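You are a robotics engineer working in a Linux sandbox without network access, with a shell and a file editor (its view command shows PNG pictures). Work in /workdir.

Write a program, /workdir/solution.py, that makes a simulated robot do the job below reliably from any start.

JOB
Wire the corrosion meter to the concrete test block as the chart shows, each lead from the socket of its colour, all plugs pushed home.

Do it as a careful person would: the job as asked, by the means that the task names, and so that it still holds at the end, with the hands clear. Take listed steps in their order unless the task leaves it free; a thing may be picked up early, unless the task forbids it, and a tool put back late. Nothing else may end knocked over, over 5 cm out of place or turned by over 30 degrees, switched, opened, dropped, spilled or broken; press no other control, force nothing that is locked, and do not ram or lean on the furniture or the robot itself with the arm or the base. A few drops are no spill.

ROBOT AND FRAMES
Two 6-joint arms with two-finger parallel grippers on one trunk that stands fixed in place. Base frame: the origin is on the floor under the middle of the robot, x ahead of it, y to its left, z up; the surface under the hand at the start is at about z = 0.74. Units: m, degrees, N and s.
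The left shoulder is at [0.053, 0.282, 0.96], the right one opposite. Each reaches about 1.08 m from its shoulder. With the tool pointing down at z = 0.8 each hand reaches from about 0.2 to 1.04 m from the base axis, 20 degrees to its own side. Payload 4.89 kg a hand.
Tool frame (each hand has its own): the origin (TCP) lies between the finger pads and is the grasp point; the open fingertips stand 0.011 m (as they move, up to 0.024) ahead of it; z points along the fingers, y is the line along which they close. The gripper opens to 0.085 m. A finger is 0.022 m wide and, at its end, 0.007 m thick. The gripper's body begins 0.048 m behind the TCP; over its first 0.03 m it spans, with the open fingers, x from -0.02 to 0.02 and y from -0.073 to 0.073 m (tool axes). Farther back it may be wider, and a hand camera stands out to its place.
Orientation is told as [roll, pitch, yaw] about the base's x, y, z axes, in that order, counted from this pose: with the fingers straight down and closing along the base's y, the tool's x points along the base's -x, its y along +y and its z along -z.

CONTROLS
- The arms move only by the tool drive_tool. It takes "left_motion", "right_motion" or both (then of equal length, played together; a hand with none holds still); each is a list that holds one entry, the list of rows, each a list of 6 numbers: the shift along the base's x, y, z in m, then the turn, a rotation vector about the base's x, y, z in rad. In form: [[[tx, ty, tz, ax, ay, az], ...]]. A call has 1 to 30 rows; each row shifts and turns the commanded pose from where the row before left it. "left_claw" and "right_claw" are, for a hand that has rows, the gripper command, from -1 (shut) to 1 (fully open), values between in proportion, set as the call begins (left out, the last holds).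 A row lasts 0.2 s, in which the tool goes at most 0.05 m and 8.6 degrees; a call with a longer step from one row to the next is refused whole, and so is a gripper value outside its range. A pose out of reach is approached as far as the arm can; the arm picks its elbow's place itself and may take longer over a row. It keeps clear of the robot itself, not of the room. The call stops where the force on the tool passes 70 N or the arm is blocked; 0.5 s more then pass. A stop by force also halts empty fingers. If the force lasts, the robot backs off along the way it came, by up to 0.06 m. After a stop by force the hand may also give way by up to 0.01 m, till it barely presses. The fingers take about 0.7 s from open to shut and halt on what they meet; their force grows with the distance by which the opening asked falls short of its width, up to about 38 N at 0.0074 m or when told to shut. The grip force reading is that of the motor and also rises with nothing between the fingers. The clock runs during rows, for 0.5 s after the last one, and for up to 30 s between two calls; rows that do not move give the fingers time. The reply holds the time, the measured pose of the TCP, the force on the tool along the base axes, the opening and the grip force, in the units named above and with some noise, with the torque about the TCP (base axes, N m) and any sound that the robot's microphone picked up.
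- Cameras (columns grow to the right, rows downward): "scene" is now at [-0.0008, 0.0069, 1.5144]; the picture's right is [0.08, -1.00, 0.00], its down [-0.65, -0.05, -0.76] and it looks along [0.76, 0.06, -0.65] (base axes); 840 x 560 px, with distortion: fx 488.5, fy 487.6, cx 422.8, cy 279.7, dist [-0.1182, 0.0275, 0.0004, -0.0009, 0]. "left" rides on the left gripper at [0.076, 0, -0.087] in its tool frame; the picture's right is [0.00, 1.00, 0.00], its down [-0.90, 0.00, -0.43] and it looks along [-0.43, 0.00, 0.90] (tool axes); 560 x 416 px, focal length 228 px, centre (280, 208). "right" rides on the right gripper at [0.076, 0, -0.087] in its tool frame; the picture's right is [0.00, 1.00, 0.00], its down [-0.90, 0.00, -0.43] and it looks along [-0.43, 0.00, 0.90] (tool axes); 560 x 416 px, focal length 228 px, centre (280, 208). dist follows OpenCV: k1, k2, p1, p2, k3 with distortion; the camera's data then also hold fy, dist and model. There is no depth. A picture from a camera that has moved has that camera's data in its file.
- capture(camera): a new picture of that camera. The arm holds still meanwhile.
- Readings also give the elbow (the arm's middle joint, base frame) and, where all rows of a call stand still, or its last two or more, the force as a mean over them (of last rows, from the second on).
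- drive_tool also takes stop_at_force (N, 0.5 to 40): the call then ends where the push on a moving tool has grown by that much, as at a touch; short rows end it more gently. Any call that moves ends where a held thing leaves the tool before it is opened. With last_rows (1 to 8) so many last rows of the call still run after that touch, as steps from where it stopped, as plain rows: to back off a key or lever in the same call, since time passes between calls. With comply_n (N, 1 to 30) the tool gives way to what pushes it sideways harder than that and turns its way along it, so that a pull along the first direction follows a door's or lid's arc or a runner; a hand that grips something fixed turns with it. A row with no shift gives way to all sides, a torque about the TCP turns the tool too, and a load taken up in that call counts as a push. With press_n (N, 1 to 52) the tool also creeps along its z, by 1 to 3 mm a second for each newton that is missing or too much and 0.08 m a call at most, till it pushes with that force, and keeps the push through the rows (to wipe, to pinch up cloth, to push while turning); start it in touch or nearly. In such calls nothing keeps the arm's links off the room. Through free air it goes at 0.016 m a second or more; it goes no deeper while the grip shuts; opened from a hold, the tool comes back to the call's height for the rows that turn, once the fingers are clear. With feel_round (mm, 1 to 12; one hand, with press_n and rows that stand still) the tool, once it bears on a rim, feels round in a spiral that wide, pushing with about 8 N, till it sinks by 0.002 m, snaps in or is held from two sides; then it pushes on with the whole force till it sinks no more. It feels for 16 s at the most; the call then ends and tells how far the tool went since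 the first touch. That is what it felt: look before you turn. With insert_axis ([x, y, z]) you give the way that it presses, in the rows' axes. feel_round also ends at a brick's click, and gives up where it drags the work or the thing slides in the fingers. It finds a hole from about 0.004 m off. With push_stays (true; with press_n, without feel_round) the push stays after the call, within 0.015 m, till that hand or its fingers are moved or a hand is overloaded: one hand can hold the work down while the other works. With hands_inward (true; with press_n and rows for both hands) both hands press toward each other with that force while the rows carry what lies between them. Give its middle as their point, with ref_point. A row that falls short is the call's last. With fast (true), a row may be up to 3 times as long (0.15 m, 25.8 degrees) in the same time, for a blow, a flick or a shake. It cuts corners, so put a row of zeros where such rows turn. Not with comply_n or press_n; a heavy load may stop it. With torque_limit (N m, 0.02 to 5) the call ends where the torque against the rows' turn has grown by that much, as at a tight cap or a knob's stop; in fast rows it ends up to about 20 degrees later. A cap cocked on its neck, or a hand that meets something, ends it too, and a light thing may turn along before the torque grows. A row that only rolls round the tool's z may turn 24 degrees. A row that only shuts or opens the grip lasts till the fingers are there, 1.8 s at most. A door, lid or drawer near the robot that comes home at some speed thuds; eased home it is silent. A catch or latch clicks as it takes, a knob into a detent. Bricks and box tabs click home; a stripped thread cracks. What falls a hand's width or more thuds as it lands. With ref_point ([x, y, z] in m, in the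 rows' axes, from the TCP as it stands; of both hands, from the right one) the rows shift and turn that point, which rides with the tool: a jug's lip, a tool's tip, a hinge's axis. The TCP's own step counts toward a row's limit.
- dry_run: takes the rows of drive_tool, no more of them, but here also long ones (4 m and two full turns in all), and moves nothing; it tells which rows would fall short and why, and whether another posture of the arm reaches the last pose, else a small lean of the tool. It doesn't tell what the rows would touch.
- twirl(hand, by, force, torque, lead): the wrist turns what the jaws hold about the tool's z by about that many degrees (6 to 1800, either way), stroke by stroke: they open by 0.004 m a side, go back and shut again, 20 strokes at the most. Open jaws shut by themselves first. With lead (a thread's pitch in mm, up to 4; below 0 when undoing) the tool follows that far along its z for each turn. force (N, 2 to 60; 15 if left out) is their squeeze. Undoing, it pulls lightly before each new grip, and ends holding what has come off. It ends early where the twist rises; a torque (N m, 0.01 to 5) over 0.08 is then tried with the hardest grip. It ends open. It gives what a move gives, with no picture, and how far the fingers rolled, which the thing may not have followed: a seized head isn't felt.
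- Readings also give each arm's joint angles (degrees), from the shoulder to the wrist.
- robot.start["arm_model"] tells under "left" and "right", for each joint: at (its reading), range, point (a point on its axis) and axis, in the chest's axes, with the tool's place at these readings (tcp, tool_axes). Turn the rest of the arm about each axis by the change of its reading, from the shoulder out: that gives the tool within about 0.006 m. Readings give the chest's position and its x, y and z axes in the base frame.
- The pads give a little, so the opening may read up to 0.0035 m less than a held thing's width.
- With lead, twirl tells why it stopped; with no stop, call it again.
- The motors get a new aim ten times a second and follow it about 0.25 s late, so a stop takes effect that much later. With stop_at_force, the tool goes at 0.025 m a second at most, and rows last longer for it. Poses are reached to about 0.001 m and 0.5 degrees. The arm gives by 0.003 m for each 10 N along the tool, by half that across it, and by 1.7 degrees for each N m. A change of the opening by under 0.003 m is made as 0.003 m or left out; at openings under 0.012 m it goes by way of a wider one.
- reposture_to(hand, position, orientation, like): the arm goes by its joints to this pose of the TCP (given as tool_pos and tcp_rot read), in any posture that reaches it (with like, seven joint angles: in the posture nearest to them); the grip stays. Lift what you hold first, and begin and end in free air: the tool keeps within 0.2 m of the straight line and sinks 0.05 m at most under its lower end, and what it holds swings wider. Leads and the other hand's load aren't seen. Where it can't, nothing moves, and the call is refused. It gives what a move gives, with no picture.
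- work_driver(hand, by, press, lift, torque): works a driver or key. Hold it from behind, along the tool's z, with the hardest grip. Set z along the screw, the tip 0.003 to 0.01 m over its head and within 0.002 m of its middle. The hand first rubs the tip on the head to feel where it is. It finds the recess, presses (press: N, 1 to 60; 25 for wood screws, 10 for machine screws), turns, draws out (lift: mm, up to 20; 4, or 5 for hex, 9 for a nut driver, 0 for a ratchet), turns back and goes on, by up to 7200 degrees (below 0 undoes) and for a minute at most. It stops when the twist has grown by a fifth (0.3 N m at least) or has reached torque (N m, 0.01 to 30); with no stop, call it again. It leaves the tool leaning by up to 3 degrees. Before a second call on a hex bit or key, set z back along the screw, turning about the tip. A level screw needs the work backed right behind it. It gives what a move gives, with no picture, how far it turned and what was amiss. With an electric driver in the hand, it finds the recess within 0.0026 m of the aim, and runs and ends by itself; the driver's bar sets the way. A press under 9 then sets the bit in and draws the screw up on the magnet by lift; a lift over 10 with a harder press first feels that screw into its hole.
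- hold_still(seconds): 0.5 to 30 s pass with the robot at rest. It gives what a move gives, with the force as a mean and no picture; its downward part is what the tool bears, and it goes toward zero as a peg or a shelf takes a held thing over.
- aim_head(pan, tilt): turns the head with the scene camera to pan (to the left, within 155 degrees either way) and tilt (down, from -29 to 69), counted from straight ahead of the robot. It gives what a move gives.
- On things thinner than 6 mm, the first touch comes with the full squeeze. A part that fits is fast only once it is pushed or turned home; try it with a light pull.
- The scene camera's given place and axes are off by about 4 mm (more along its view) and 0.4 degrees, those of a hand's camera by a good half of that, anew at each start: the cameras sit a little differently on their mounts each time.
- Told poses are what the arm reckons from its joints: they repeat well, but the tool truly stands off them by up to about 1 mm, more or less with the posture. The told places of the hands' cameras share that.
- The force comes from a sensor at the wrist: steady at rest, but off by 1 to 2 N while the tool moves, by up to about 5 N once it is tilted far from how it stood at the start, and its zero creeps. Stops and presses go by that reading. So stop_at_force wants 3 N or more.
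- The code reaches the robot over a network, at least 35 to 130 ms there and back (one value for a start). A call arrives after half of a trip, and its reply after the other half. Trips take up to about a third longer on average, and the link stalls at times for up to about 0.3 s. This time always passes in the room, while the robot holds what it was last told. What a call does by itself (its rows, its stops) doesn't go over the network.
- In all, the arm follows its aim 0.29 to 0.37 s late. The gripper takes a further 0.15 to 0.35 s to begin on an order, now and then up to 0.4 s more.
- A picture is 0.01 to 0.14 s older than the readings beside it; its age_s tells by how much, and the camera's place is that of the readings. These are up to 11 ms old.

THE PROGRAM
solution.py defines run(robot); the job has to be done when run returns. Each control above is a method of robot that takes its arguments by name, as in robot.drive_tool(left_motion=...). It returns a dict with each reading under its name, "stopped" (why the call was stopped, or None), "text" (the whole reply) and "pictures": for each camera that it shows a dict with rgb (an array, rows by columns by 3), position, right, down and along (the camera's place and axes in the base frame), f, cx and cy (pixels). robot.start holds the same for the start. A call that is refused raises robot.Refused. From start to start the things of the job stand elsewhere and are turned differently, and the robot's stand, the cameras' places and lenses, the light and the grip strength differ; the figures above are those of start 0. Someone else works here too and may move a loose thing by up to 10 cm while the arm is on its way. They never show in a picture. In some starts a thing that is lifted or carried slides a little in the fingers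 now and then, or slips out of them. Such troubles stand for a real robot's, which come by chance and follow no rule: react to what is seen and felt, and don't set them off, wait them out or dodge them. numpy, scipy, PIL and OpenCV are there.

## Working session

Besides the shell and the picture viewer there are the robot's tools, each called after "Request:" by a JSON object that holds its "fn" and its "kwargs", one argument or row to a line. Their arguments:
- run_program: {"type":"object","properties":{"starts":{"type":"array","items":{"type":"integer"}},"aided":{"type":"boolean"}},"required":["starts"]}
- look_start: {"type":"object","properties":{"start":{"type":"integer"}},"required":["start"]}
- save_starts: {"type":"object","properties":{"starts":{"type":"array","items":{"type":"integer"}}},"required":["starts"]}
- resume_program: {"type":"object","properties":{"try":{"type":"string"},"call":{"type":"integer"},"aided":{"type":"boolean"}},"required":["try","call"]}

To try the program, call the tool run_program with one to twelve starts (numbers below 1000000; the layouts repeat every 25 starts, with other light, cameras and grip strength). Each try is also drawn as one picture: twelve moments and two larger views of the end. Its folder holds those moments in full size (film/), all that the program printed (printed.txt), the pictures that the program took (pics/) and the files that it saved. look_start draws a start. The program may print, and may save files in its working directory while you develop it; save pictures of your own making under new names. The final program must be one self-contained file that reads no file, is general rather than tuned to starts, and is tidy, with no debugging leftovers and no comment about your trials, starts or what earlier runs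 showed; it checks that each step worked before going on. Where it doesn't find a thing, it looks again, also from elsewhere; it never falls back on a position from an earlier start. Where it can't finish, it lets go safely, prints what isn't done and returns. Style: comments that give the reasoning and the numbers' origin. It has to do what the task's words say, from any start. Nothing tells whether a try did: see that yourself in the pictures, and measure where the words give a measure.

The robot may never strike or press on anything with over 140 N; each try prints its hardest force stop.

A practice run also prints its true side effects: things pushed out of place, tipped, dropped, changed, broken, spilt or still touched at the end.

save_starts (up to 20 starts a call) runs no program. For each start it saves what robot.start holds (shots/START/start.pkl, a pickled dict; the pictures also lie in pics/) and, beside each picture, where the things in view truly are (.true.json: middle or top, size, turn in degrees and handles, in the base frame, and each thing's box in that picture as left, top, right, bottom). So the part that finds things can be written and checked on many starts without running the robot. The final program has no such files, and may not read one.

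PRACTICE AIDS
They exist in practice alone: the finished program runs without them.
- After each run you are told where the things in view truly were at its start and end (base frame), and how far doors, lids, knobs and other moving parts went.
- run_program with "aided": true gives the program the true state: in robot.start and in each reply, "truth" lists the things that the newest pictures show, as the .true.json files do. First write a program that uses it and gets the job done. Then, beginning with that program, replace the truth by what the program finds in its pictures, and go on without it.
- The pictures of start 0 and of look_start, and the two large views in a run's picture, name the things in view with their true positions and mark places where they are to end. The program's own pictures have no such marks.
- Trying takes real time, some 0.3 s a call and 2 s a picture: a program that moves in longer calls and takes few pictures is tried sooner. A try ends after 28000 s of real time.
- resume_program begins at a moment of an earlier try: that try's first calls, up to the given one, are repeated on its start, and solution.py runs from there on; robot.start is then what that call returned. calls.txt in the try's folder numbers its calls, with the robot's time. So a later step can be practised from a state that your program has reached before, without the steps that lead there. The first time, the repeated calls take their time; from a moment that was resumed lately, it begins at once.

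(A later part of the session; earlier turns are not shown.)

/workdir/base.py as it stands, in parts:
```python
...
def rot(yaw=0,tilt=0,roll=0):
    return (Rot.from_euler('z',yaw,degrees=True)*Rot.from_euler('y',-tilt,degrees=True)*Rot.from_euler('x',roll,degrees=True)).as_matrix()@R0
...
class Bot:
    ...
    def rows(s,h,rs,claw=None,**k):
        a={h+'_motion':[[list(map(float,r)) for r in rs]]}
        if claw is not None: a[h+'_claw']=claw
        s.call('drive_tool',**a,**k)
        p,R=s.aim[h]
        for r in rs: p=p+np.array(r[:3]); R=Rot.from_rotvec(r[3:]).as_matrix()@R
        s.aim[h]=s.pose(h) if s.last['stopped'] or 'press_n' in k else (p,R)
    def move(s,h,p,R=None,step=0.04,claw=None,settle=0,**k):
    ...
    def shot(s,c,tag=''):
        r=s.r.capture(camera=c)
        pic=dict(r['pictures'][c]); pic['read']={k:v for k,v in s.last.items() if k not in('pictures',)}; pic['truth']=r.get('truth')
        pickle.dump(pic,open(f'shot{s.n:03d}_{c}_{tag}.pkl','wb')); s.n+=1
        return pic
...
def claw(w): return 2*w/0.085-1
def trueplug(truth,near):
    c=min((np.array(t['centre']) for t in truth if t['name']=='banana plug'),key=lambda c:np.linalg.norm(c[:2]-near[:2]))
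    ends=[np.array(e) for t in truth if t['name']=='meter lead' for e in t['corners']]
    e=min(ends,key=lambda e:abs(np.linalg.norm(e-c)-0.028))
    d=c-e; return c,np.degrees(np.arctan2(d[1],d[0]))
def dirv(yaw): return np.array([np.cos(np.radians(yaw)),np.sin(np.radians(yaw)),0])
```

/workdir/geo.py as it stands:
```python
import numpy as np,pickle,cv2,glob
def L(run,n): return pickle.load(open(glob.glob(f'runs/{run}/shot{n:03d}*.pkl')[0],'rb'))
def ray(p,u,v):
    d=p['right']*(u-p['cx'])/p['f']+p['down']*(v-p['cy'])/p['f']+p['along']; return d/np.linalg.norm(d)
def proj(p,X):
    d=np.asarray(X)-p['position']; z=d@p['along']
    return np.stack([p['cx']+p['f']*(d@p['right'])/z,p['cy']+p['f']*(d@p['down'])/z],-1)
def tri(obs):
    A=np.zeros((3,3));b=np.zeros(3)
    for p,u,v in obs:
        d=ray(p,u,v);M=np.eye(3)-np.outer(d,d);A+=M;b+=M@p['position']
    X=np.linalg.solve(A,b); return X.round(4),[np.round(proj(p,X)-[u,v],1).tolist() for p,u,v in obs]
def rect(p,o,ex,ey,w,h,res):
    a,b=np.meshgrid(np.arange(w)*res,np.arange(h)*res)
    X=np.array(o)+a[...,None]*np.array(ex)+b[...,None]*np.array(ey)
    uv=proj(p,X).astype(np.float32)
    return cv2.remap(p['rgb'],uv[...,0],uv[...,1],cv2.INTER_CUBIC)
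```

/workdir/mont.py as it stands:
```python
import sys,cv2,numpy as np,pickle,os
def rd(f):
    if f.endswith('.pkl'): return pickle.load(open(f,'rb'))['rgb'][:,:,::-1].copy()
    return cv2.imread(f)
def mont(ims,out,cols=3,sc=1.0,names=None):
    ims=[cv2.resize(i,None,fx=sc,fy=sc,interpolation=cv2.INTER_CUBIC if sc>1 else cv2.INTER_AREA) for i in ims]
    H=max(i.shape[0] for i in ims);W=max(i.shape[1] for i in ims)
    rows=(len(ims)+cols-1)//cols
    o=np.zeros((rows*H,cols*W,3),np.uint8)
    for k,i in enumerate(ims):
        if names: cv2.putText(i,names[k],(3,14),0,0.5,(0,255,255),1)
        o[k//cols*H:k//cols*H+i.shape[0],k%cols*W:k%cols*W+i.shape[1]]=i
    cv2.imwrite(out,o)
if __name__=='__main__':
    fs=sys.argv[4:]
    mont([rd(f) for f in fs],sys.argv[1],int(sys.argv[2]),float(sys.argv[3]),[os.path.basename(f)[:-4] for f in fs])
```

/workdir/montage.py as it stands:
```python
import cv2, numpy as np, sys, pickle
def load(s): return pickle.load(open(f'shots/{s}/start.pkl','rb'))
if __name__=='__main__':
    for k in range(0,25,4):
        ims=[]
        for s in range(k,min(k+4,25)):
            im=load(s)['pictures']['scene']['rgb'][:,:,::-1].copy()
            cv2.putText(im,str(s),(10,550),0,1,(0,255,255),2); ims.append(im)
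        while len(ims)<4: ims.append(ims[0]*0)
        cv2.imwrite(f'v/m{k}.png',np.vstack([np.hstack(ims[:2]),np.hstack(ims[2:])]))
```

```bash
cd /workdir; d=$(ls -d runs/* | tail -1); cat $d/printed.txt | cut -c1-250 | head -50; python3 mont.py v/a.png 4 0.8 $d/shot00*.pkl $d/shot01[0-5]*.pkl
```

```text
[ 0.801 -0.223  0.746] -85.76360520094116
pre t 3.6 [0.7692, -0.2208, 0.7944] [0.0, -29.9, 4.2] F [-0.4, 1.3, 1.1] T [-0.15, 0.06, -0.08] w 0.0445 0.0
at t 5.6 [0.7847, -0.22, 0.768] [0.0, -30.0, 4.2] F [0.3, 1.4, 1.0] T [-0.16, 0.16, -0.07] w 0.0445 0.1
shut t 7.2 [0.7846, -0.2198, 0.7685] [0.0, -30.0, 4.2] F [0.0, 0.6, 1.3] T [-0.04, 0.1, -0.01] w 0.0319 34.0
up t 8.3 [0.7847, -0.2197, 0.7831] [0.0, -30.0, 4.2] F [0.9, 1.3, 0.3] T [-0.14, 0.19, -0.09] w 0.0319 34.1
back t 9.8 [0.7043, -0.2202, 0.7839] [0.0, -30.0, 4.2] F [1.0, 0.6, 0.3] T [-0.02, 0.19, -0.02] w 0.0319 33.8
down t 11.2 [0.7047, -0.2199, 0.7697] [0.0, -30.0, 4.2] F [0.4, 0.8, 1.1] T [-0.08, 0.19, -0.02] w 0.0319 33.8
now [ 0.719 -0.224  0.746] -98.13010235415598
[0.809 0.156 0.747] 71.56505117707796
pre t 19.1 [0.7781, 0.1621, 0.7947] [-0.2, -30.0, -18.4] F [-1.3, -1.4, 0.1] T [0.18, -0.13, 0.15] w 0.0445 0.1
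at t 21.1 [0.7923, 0.1573, 0.7688] [-0.1, -30.0, -18.4] F [-0.6, -1.3, 0.6] T [0.18, 0.0, 0.14] w 0.0445 0.1
shut t 22.7 [0.7923, 0.1573, 0.7688] [-0.2, -30.0, -18.4] F [-0.7, -1.1, 0.9] T [0.16, 0.01, 0.13] w 0.0319 33.6
up t 23.8 [0.7923, 0.1572, 0.7834] [-0.2, -29.9, -18.4] F [-0.7, -1.4, -0.5] T [0.18, -0.05, 0.13] w 0.0319 32.8
back t 25.1 [0.7425, 0.1576, 0.784] [-0.1, -30.0, -18.4] F [-0.2, -1.5, -0.2] T [0.23, 0.0, 0.14] w 0.0319 34.0
down t 26.5 [0.742, 0.1574, 0.7697] [-0.1, -30.0, -18.4] F [-0.7, -0.9, 0.1] T [0.14, -0.05, 0.12] w 0.0319 33.6
now [0.755 0.157 0.746] 81.86989764584402
[0.727 0.208 0.746] 70.90650799951436
at t 35.9 [0.7228, 0.1976, 0.7704] [-0.1, -13.1, 70.8] F [1.4, -0.4, 1.1] T [0.02, 0.18, 0.05] w 0.0241 0.0
shut t 37.2 [0.7227, 0.1976, 0.7704] [-0.1, -13.1, 70.8] F [1.3, -0.4, 1.6] T [0.02, 0.18, 0.05] w 0.0129 33.7
tip in tool [-0.03474551 -0.0005279   0.0326251 ]
(array([0.771, 0.16 , 0.79 ]), np.float64(0.0))
OFF (0.002, 0) (array([0.786, 0.162, 0.79 ]), np.float64(0.0))
STOP drive_tool stopped in row 11 (left hand): the force on the tool changed by as much as was asked; the commanded pose now lies on the row's line, as far along as the tool got
probe t 46.8 [0.7797, 0.1619, 0.8135] [-0.1, -12.9, -0.2] F [-0.7, -2.1, 0.5] T [0.1, 0.04, 0.0] w 0.0129 33.7
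(array([0.791, 0.161, 0.79 ]), np.float64(0.0))
out t 47.9 [0.7741, 0.1636, 0.8148] [0.3, -13.2, 0.2] F [0.6, -0.7, 0.1] T [0.12, 0.1, 0.03] w 0.0129 33.8
OFF (-0.003, 0) (array([0.786, 0.158, 0.791]), np.float64(0.0))
STOP drive_tool stopped in row 10 (left hand): the force on the tool changed by as much as was asked; the commanded pose now lies on the row's line, as far along as the tool got
probe t 51.6 [0.7794, 0.1591, 0.8142] [0.4, -13.1, 0.3] F [-1.3, 1.2, 0.8] T [0.15, -0.01, 0.1] w 0.0129 34.1
(array([0.791, 0.158, 0.79 ]), np.float64(0.0))
out t 52.8 [0.7746, 0.157, 0.8141] [-0.3, -13.3, -0.1] F [0.5, -0.5, 0.1] T [0.12, 0.07, 0.03] w 0.0129 33.4
OFF (0, 0.002) (array([0.786, 0.159, 0.792]), np.float64(0.0))
STOP drive_tool stopped in row 11 (left hand): the force on the tool changed by as much as was asked; the commanded pose now lies on the row's line, as far along as the tool got
probe t 56.9 [0.7804, 0.1608, 0.8147] [-0.2, -12.7, 0.1] F [0.1, 0.0, -0.9] T [0.19, 0.15, 0.09] w 0.0129 34.2
(array([0.792, 0.16 , 0.791]), np.float64(0.0))
out t 58.0 [0.7736, 0.1599, 0.8176] [0.0, -13.4, -0.4] F [0.7, -0.8, 0.5] T [0.13, 0.12, 0.02] w 0.0129 33.5
OFF (0, -0.003) (array([0.785, 0.159, 0.788]), np.float64(0.0))
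STOP drive_tool stopped in row 10 (left hand): the force on the tool changed by as much as was asked; the commanded pose now lies on the row's line, as far along as the tool got
probe t 61.8 [0.7794, 0.1607, 0.8128] [0.0, -13.4, -0.4] F [0.0, -0.4, 0.5] T [0.13, 0.03, 0.05] w 0.0129 34.2
(array([0.791, 0.16 , 0.789]), np.float64(0.0))
out t 63.1 [0.7741, 0.1598, 0.8103] [-0.1, -12.8, 0.1] F [0.4, -0.6, -0.2] T [0.13, 0.04, 0.02] w 0.0129 33.1
OFF (0, 0.004) (array([0.786, 0.159, 0.794]), np.float64(0.0))
STOP drive_tool stopped in row 10 (left hand): the force on the tool changed by as much as was asked; the commanded pose now lies on the row's line, as far along as the tool got
probe t 66.7 [0.7786, 0.16, 0.8168] [-0.1, -12.9, 0.1] F [-0.8, -0.7, 0.3] T [0.12, 0.04, 0.01] w 0.0129 34.4
(array([0.79 , 0.159, 0.793]), np.float64(0.0))
STOP drive_tool stopped in row 3 (left hand): it sank and bears again, or is held from two sides; the commanded pose is now the measured one
feel t 73.6 [0.7916, 0.1607, 0.815] [0.0, -10.0, 0.6] F [-2.8, 0.4, -0.6] T [0.05, -0.04, -0.01] w 0.0129 33.7
t: 73.6
left_tool_pos: [0.7916, 0.1607, 0.815]
left_tcp_rot: [0.0, -10.0, 0.6]
```

View /workdir/v/a.png

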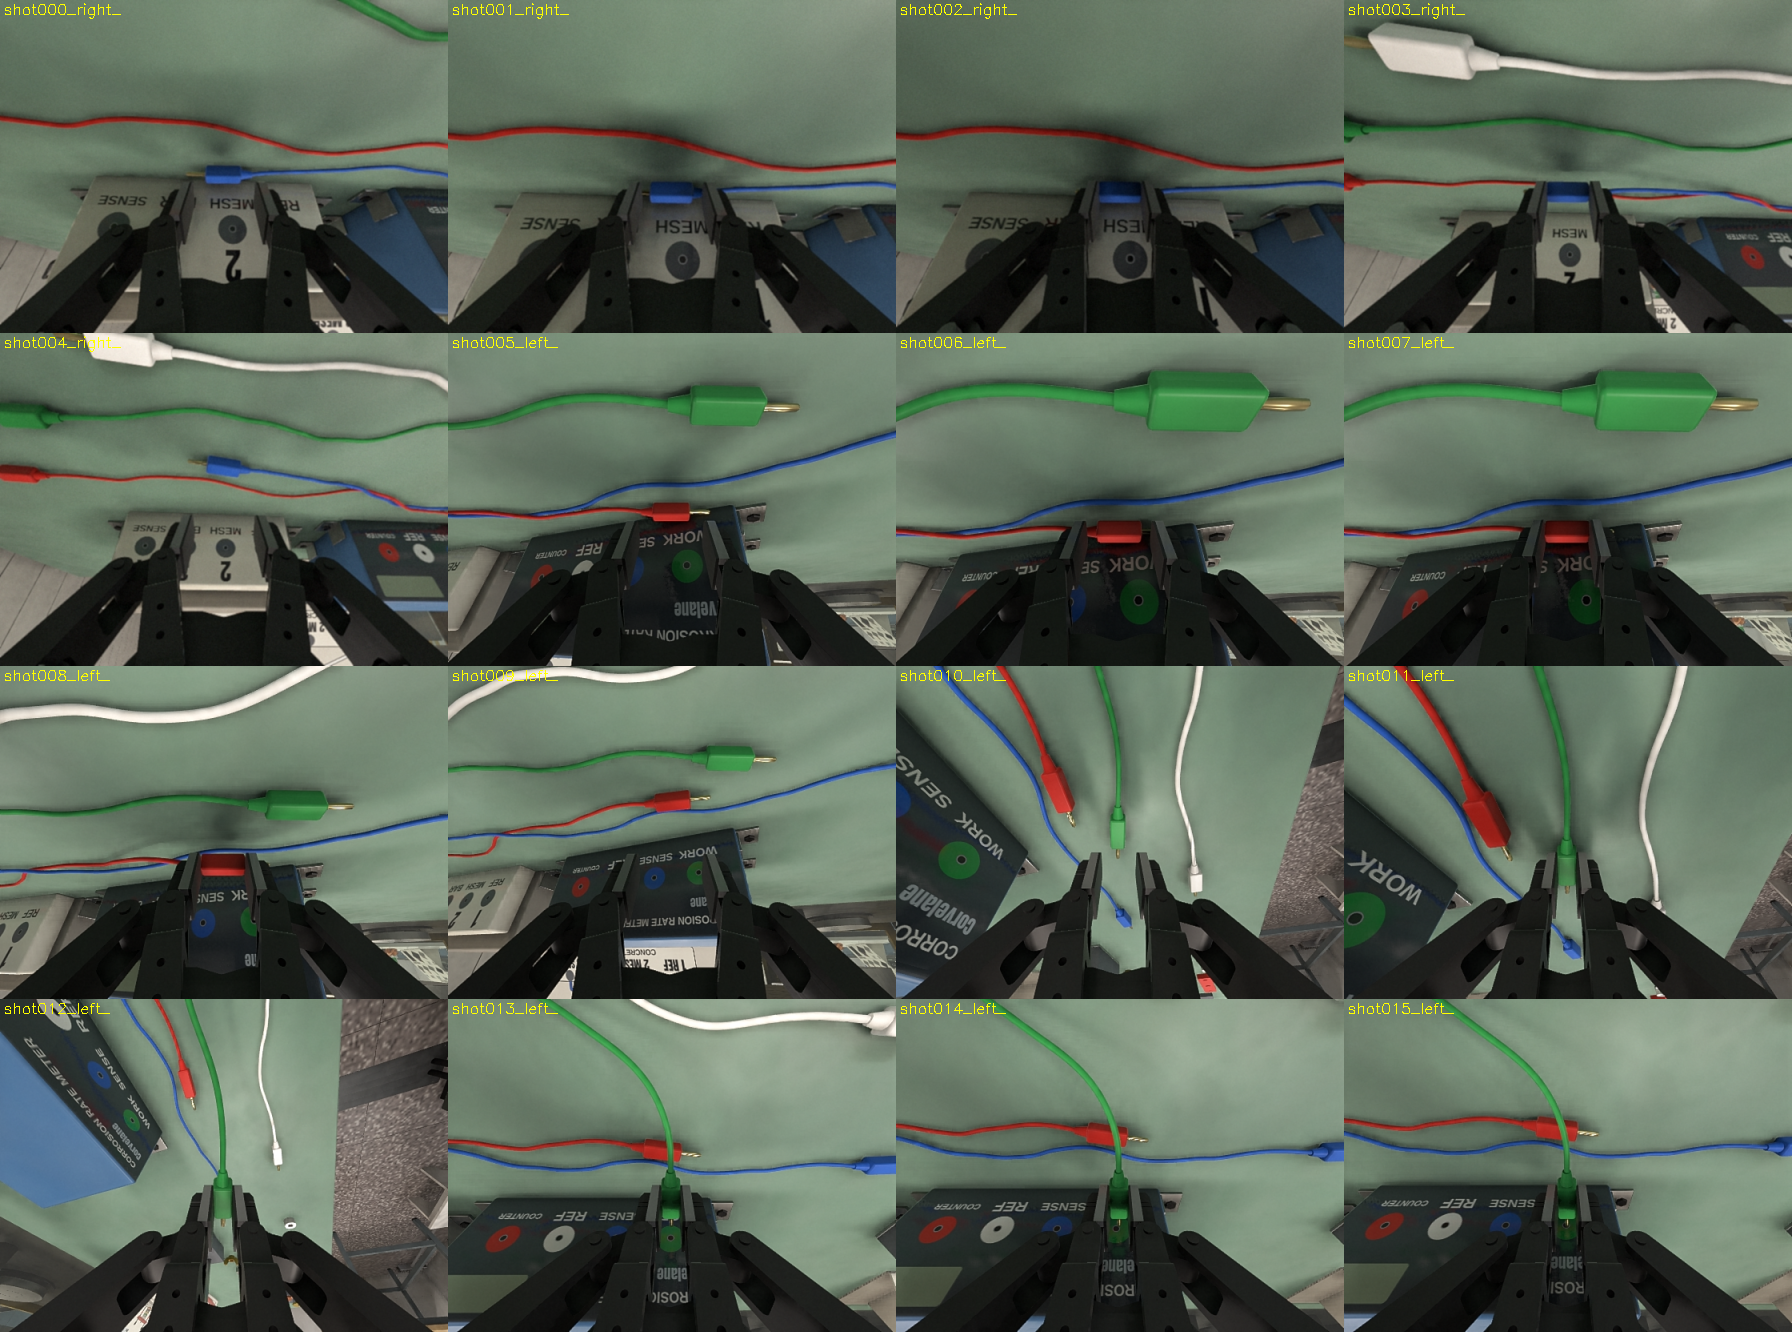

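```bash
cd /workdir; python3 - <<'E'
from geo import *
from montage import load
from mont import mont
ims=[]
for s in (0,4,8,13,14,22):
    d=load(s)
    for h in('left','right'):
        im=d['pictures'][h]['rgb'][:,:,::-1]
        ims.append(np.hstack([im[232:312,140:210],im[232:312,350:420]]))
mont(ims,'v/a.png',3,4)
p=L('004_start0',7)
im=cv2.resize(p['rgb'][200:,:,::-1],None,fx=3,fy=3,interpolation=cv2.INTER_CUBIC)
im=(255*(im/255.)**0.6).astype(np.uint8)
cv2.imwrite('v/b.png',im)
E
```

```text
(no output)
```

View /workdir/v/a.png

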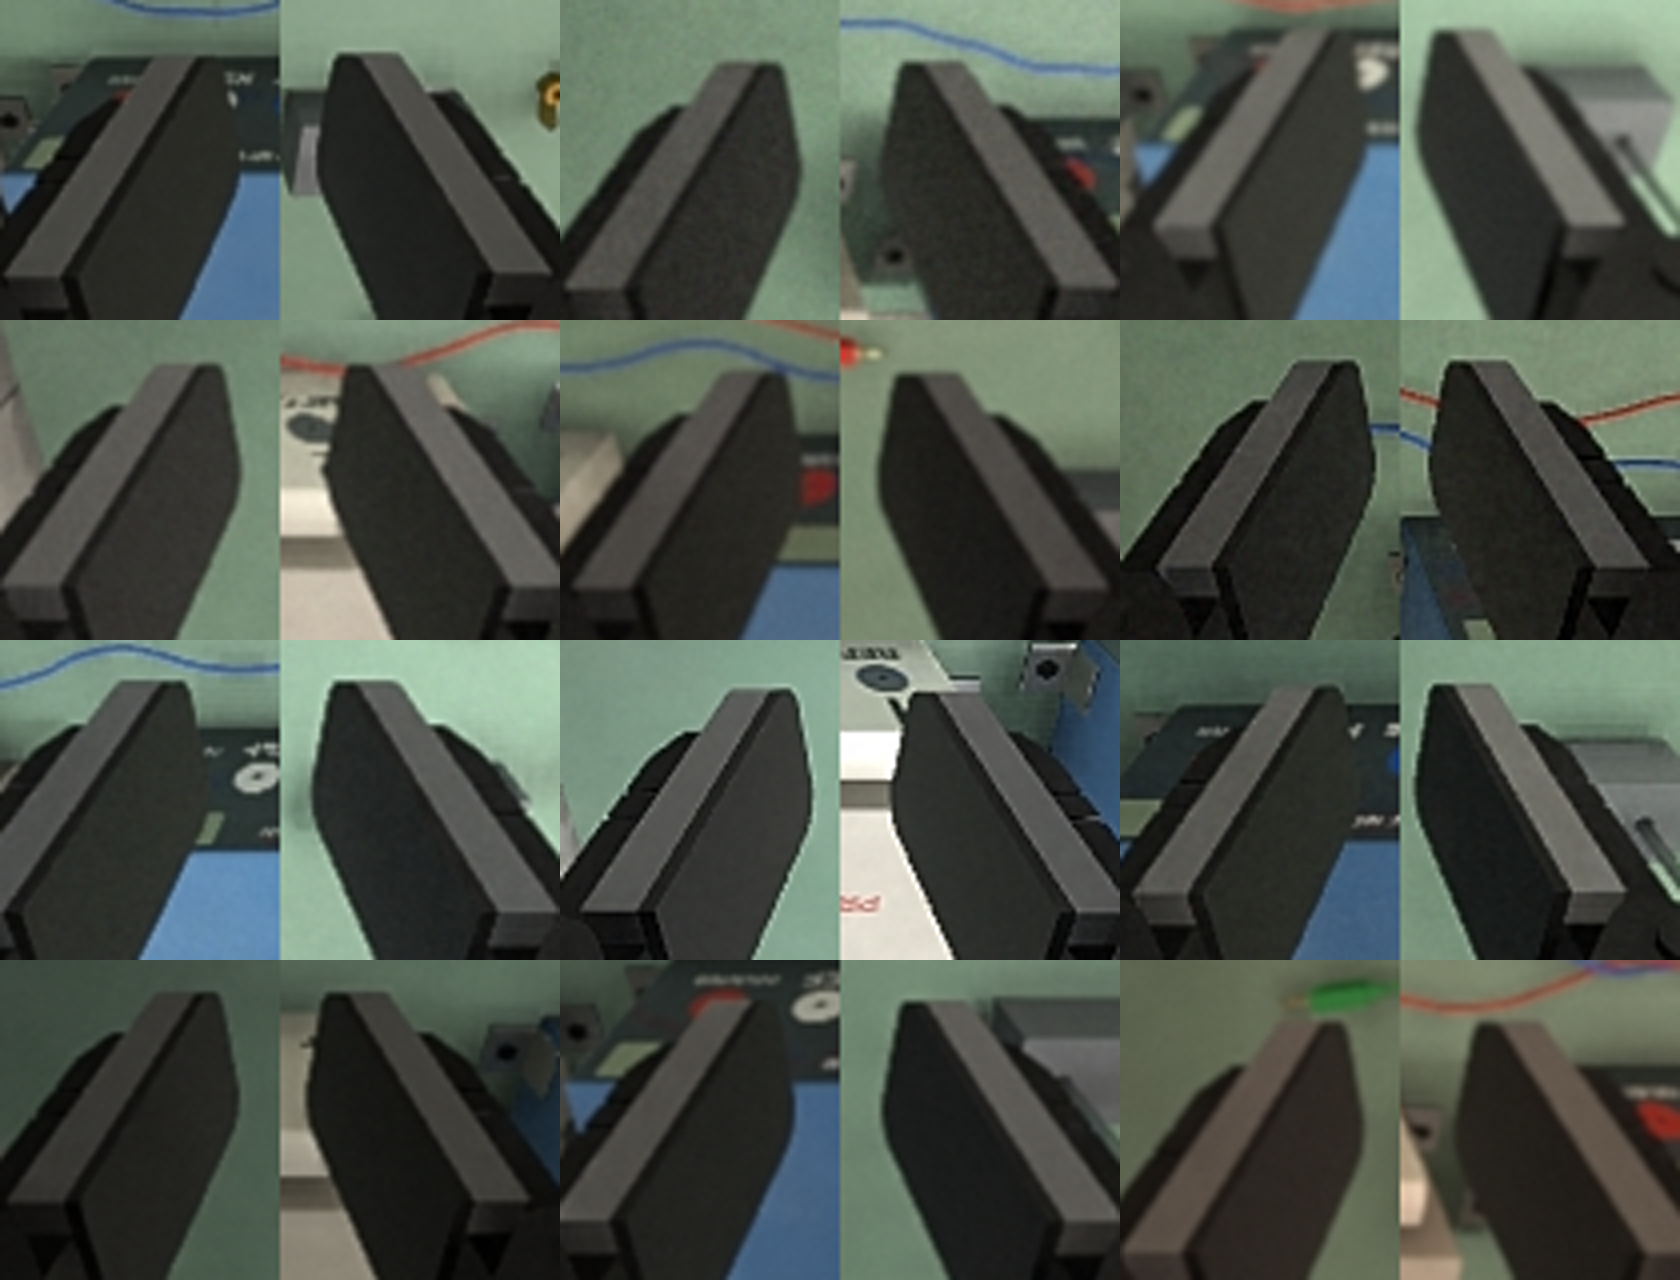

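View /workdir/v/b.png

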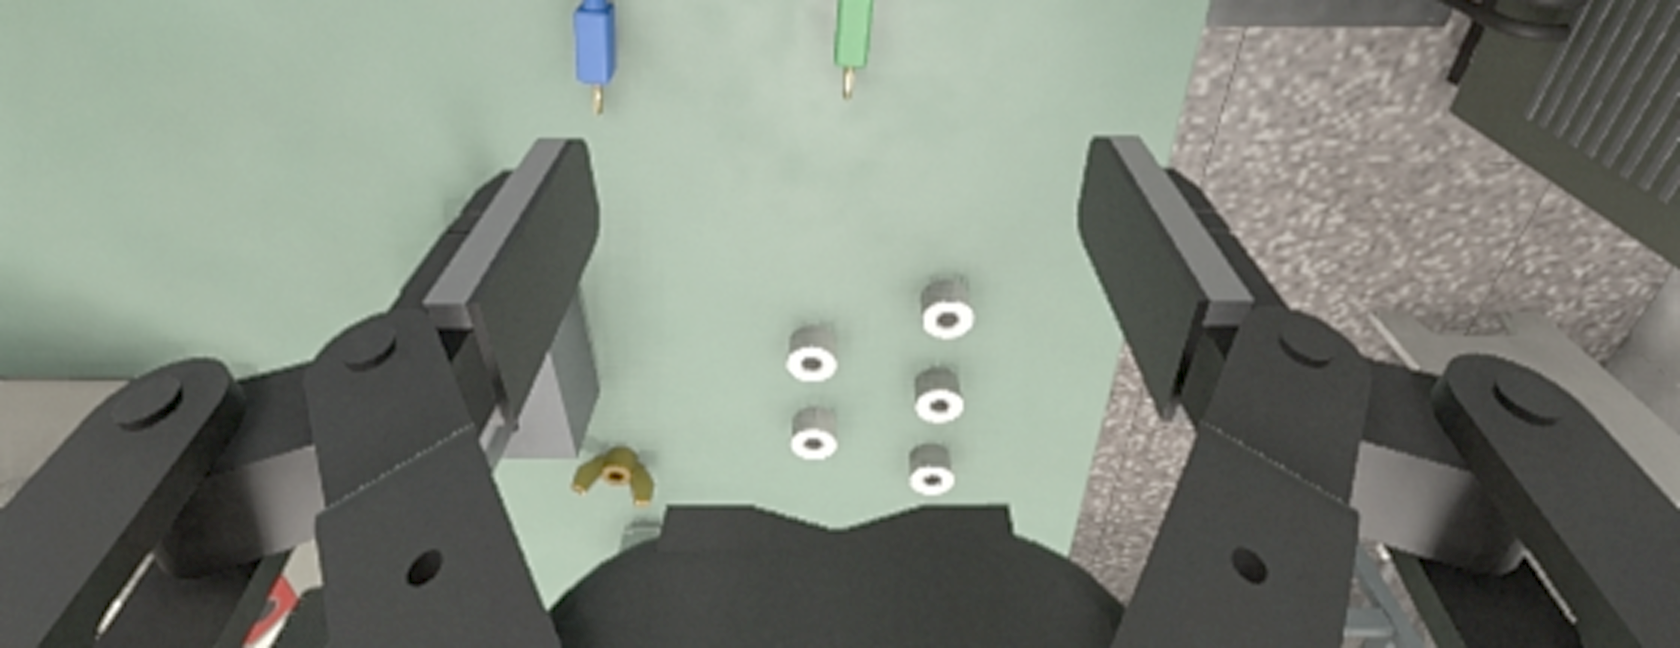

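```bash
cd /workdir; cat > p1.py <<'E'
import cv2
import numpy as np
from scipy.optimize import least_squares
from scipy.spatial.transform import Rotation

BENCH=0.74; PITCH=0.05; SOCKET_HEIGHT=0.05; DISC=0.012
UP=np.array([0,0,1.])
def heading(yaw):
    return np.array([np.cos(np.radians(yaw)),np.sin(np.radians(yaw)),0.])
class View:
    def __init__(self,picture,shift=np.zeros(3)):
        self.rgb=picture['rgb'].astype(np.float32)
        self.log=np.log(cv2.GaussianBlur(self.rgb,(0,0),0.7)+8)
        self.axes=np.array([picture[k] for k in('right','down','along')],float)
        self.place=np.array(picture['position'],float)+shift@self.axes
        self.f=picture['f']; self.centre=np.array([picture['cx'],picture['cy']])-0.5
    def pixels(self,points):
        q=(np.asarray(points)-self.place)@self.axes.T
        return self.centre+self.f*q[...,:2]/np.maximum(q[...,2:],1e-3)
def sample(image,pixels,outside=0):
    shape=pixels.shape[:-1]
    p=pixels.reshape(-1,shape[-1],2).astype(np.float32)
    out=cv2.remap(image,p,None,cv2.INTER_LINEAR,borderMode=cv2.BORDER_CONSTANT,borderValue=[outside]*4)
    return out.reshape(shape+image.shape[2:])
TINTS={'green':(-.5,1,-.5),'blue':(-1,0,1),'white':(1/3,1/3,1/3),'red':(1,-1,0),'grey':(-1/3,-1/3,-1/3)}
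def find_row(view,colours):
    step=0.002
    x,y=np.meshgrid(np.arange(0.6,1.05,step),np.arange(-0.7,0.7,step),indexing='ij')
    grid=np.stack([x,y,np.full_like(x,BENCH+SOCKET_HEIGHT)],-1)
    ring=[np.array([0,np.cos(a),np.sin(a)]) for a in np.arange(8)*np.pi/4]
    inner=np.array([sample(view.log,view.pixels(grid+0.0065*r),np.nan) for r in ring])
    outer=np.array([sample(view.log,view.pixels(grid+0.0165*r),np.nan) for r in ring])
    discs={}
    for c in set(colours):
        discs[c]=np.nan_to_num(np.sort(inner@TINTS[c],0)[1]-np.sort(outer@TINTS[c],0)[-3]+0*outer.sum((0,3)),nan=-1).astype(np.float32)
    best=(-9,None,None)
    for yaw in range(-20,21,2):
        left=heading(yaw+90)
        s=[cv2.warpAffine(discs[c],np.float32([[1,0,-(1.5-k)*PITCH*left[1]/step],[0,1,-(1.5-k)*PITCH*left[0]/step]]),x.shape[::-1],borderValue=-1) for k,c in enumerate(colours)]
        s=np.min(s,0)+0.1*np.mean(s,0)
        i=np.unravel_index(s.argmax(),s.shape)
        if s[i]>best[0]: best=(s[i],grid[i],yaw)
    return best
METER=('green','blue','white','red'); BLOCK=('grey',)*4
E
python3 - <<'E'
from p1 import *
from geo import L
from montage import load
import time
for n in (0,1,2,11,12):
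    v=View(L('004_start0',n)); t=time.time()
    print(n,find_row(v,METER),find_row(v,BLOCK),time.time()-t)
for s in range(0,25,2):
    d=load(s)
    print(s,find_row(View(d['pictures']['left']),METER),find_row(View(d['pictures']['right']),BLOCK))
E
```

```text
0 (np.float32(0.43411532), array([0.82 , 0.084, 0.79 ]), 0) (np.float32(0.6390769), array([ 0.822, -0.238,  0.79 ]), 0) 0.6500437259674072
1 (np.float32(0.5281402), array([0.818, 0.084, 0.79 ]), 0) (np.float32(0.2519937), array([0.868, 0.188, 0.79 ]), 0) 0.520068883895874
2 (np.float32(0.71171504), array([0.816, 0.084, 0.79 ]), 0) (np.float32(0.09238907), array([1.05 , 0.366, 0.79 ]), 0) 0.5018343925476074
11 (np.float32(0.0048657153), array([ 0.95 , -0.428,  0.79 ]), -10) (np.float32(0.7410739), array([ 0.822, -0.234,  0.79 ]), 0) 0.5046343803405762
12 (np.float32(0.0035618246), array([ 0.94 , -0.026,  0.79 ]), 0) (np.float32(0.76296633), array([ 0.822, -0.234,  0.79 ]), 0) 0.5331485271453857
0 (np.float32(0.012685036), array([0.822, 0.084, 0.79 ]), 0) (np.float32(0.6636482), array([ 0.822, -0.234,  0.79 ]), 0)
2 (np.float32(0.091882676), array([0.868, 0.13 , 0.79 ]), 0) (np.float32(0.35475212), array([ 0.872, -0.236,  0.79 ]), 0)
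4 (np.float32(0.015482195), array([0.82 , 0.086, 0.79 ]), 4) (np.float32(0.3082509), array([ 0.818, -0.282,  0.79 ]), 0)
6 (np.float32(0.009896692), array([0.744, 0.204, 0.79 ]), 8) (np.float32(0.5743719), array([ 0.824, -0.232,  0.79 ]), 0)
8 (np.float32(0.43626797), array([0.824, 0.034, 0.79 ]), 2) (np.float32(0.8496163), array([ 0.816, -0.288,  0.79 ]), 0)
10 (np.float32(0.41420054), array([ 0.822, -0.016,  0.79 ]), 0) (np.float32(0.772929), array([ 0.822, -0.336,  0.79 ]), 0)
12 (np.float32(0.40487278), array([0.818, 0.136, 0.79 ]), 0) (np.float32(0.54728776), array([ 0.824, -0.184,  0.79 ]), 0)
14 (np.float32(0.0034996867), array([0.76 , 0.282, 0.79 ]), 0) (np.float32(0.25070062), array([ 0.944, -0.202,  0.79 ]), 0)
16 (np.float32(0.011776438), array([0.732, 0.394, 0.79 ]), 14) (np.float32(0.2565996), array([0.836, 0.138, 0.79 ]), 0)
18 (np.float32(0.02276466), array([0.768, 0.302, 0.79 ]), 4) (np.float32(0.86439824), array([ 0.822, -0.234,  0.79 ]), 0)
20 (np.float32(0.37783015), array([0.816, 0.084, 0.79 ]), -2) (np.float32(0.650191), array([ 0.816, -0.238,  0.79 ]), 0)
22 (np.float32(0.25327873), array([0.818, 0.084, 0.79 ]), -2) (np.float32(0.70044523), array([ 0.824, -0.232,  0.79 ]), 0)
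24 (np.float32(0.19278392), array([0.82 , 0.078, 0.79 ]), 0) (np.float32(0.8205377), array([ 0.818, -0.234,  0.79 ]), 0)
```

```bash
cd /workdir; cat base.py p1.py > solution.py; cat >> solution.py <<'E'
def run(robot):
    b=Bot(robot); rows={}
    for h,y,c in (('right',-0.27,BLOCK),('left',0.13,METER)):
        b.move(h,(0.712,y,1.0),rot(0,12),settle=1,step=0.05)
        rows[h]=find_row(View(b.shot(h,'over')),c); print(rows[h])
    for h,s in (('left',1),('right',-1)):
        c=rows[h][1]
        b.move(h,c+[-0.085,0.04,0.075],rot(0,25),settle=1,step=0.05); b.shot(h,'row')
        b.move(h,c+[-0.065,-0.04,0.05],rot(0,25),settle=1,step=0.05); b.shot(h,'row')
        if h=='left':
            b.move(h,c+[-0.06,-0.10,0.20],rot(0,40),settle=1,step=0.05)
            b.move(h,c+[0.0,-0.10,0.27],rot(0,40),settle=1,step=0.05); b.shot(h,'chart')
        b.move(h,c+[-0.094,0.08*s,0.19],rot(0,0),settle=1,step=0.05); p=b.shot(h,'survey')
        b.move(h,c+[-0.2,0.1*s,0.06],rot(0,0),settle=1,step=0.05); b.shot(h,'fingers')
        T=p['truth']
        P=[np.array(t['centre']) for t in T if t['name']=='banana plug' and s*(t['centre'][1]-c[1]+0.16*s)>0]
        P.sort(key=lambda q:q[0])
        for q in P[:3]:
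            q,yaw=trueplug(T,q)
            if q[0]>c[0]-0.09: continue
            b.move(h,q+[0,0,0.075]-0.012*dirv(yaw),rot(yaw,13),settle=1,step=0.05,claw=claw(0.024)); b.shot(h,'hover')
        b.move(h,c+[-0.094,0.15*s,0.19],rot(0,0),settle=1,step=0.05,claw=1)
E
```

```text
(no output)
```

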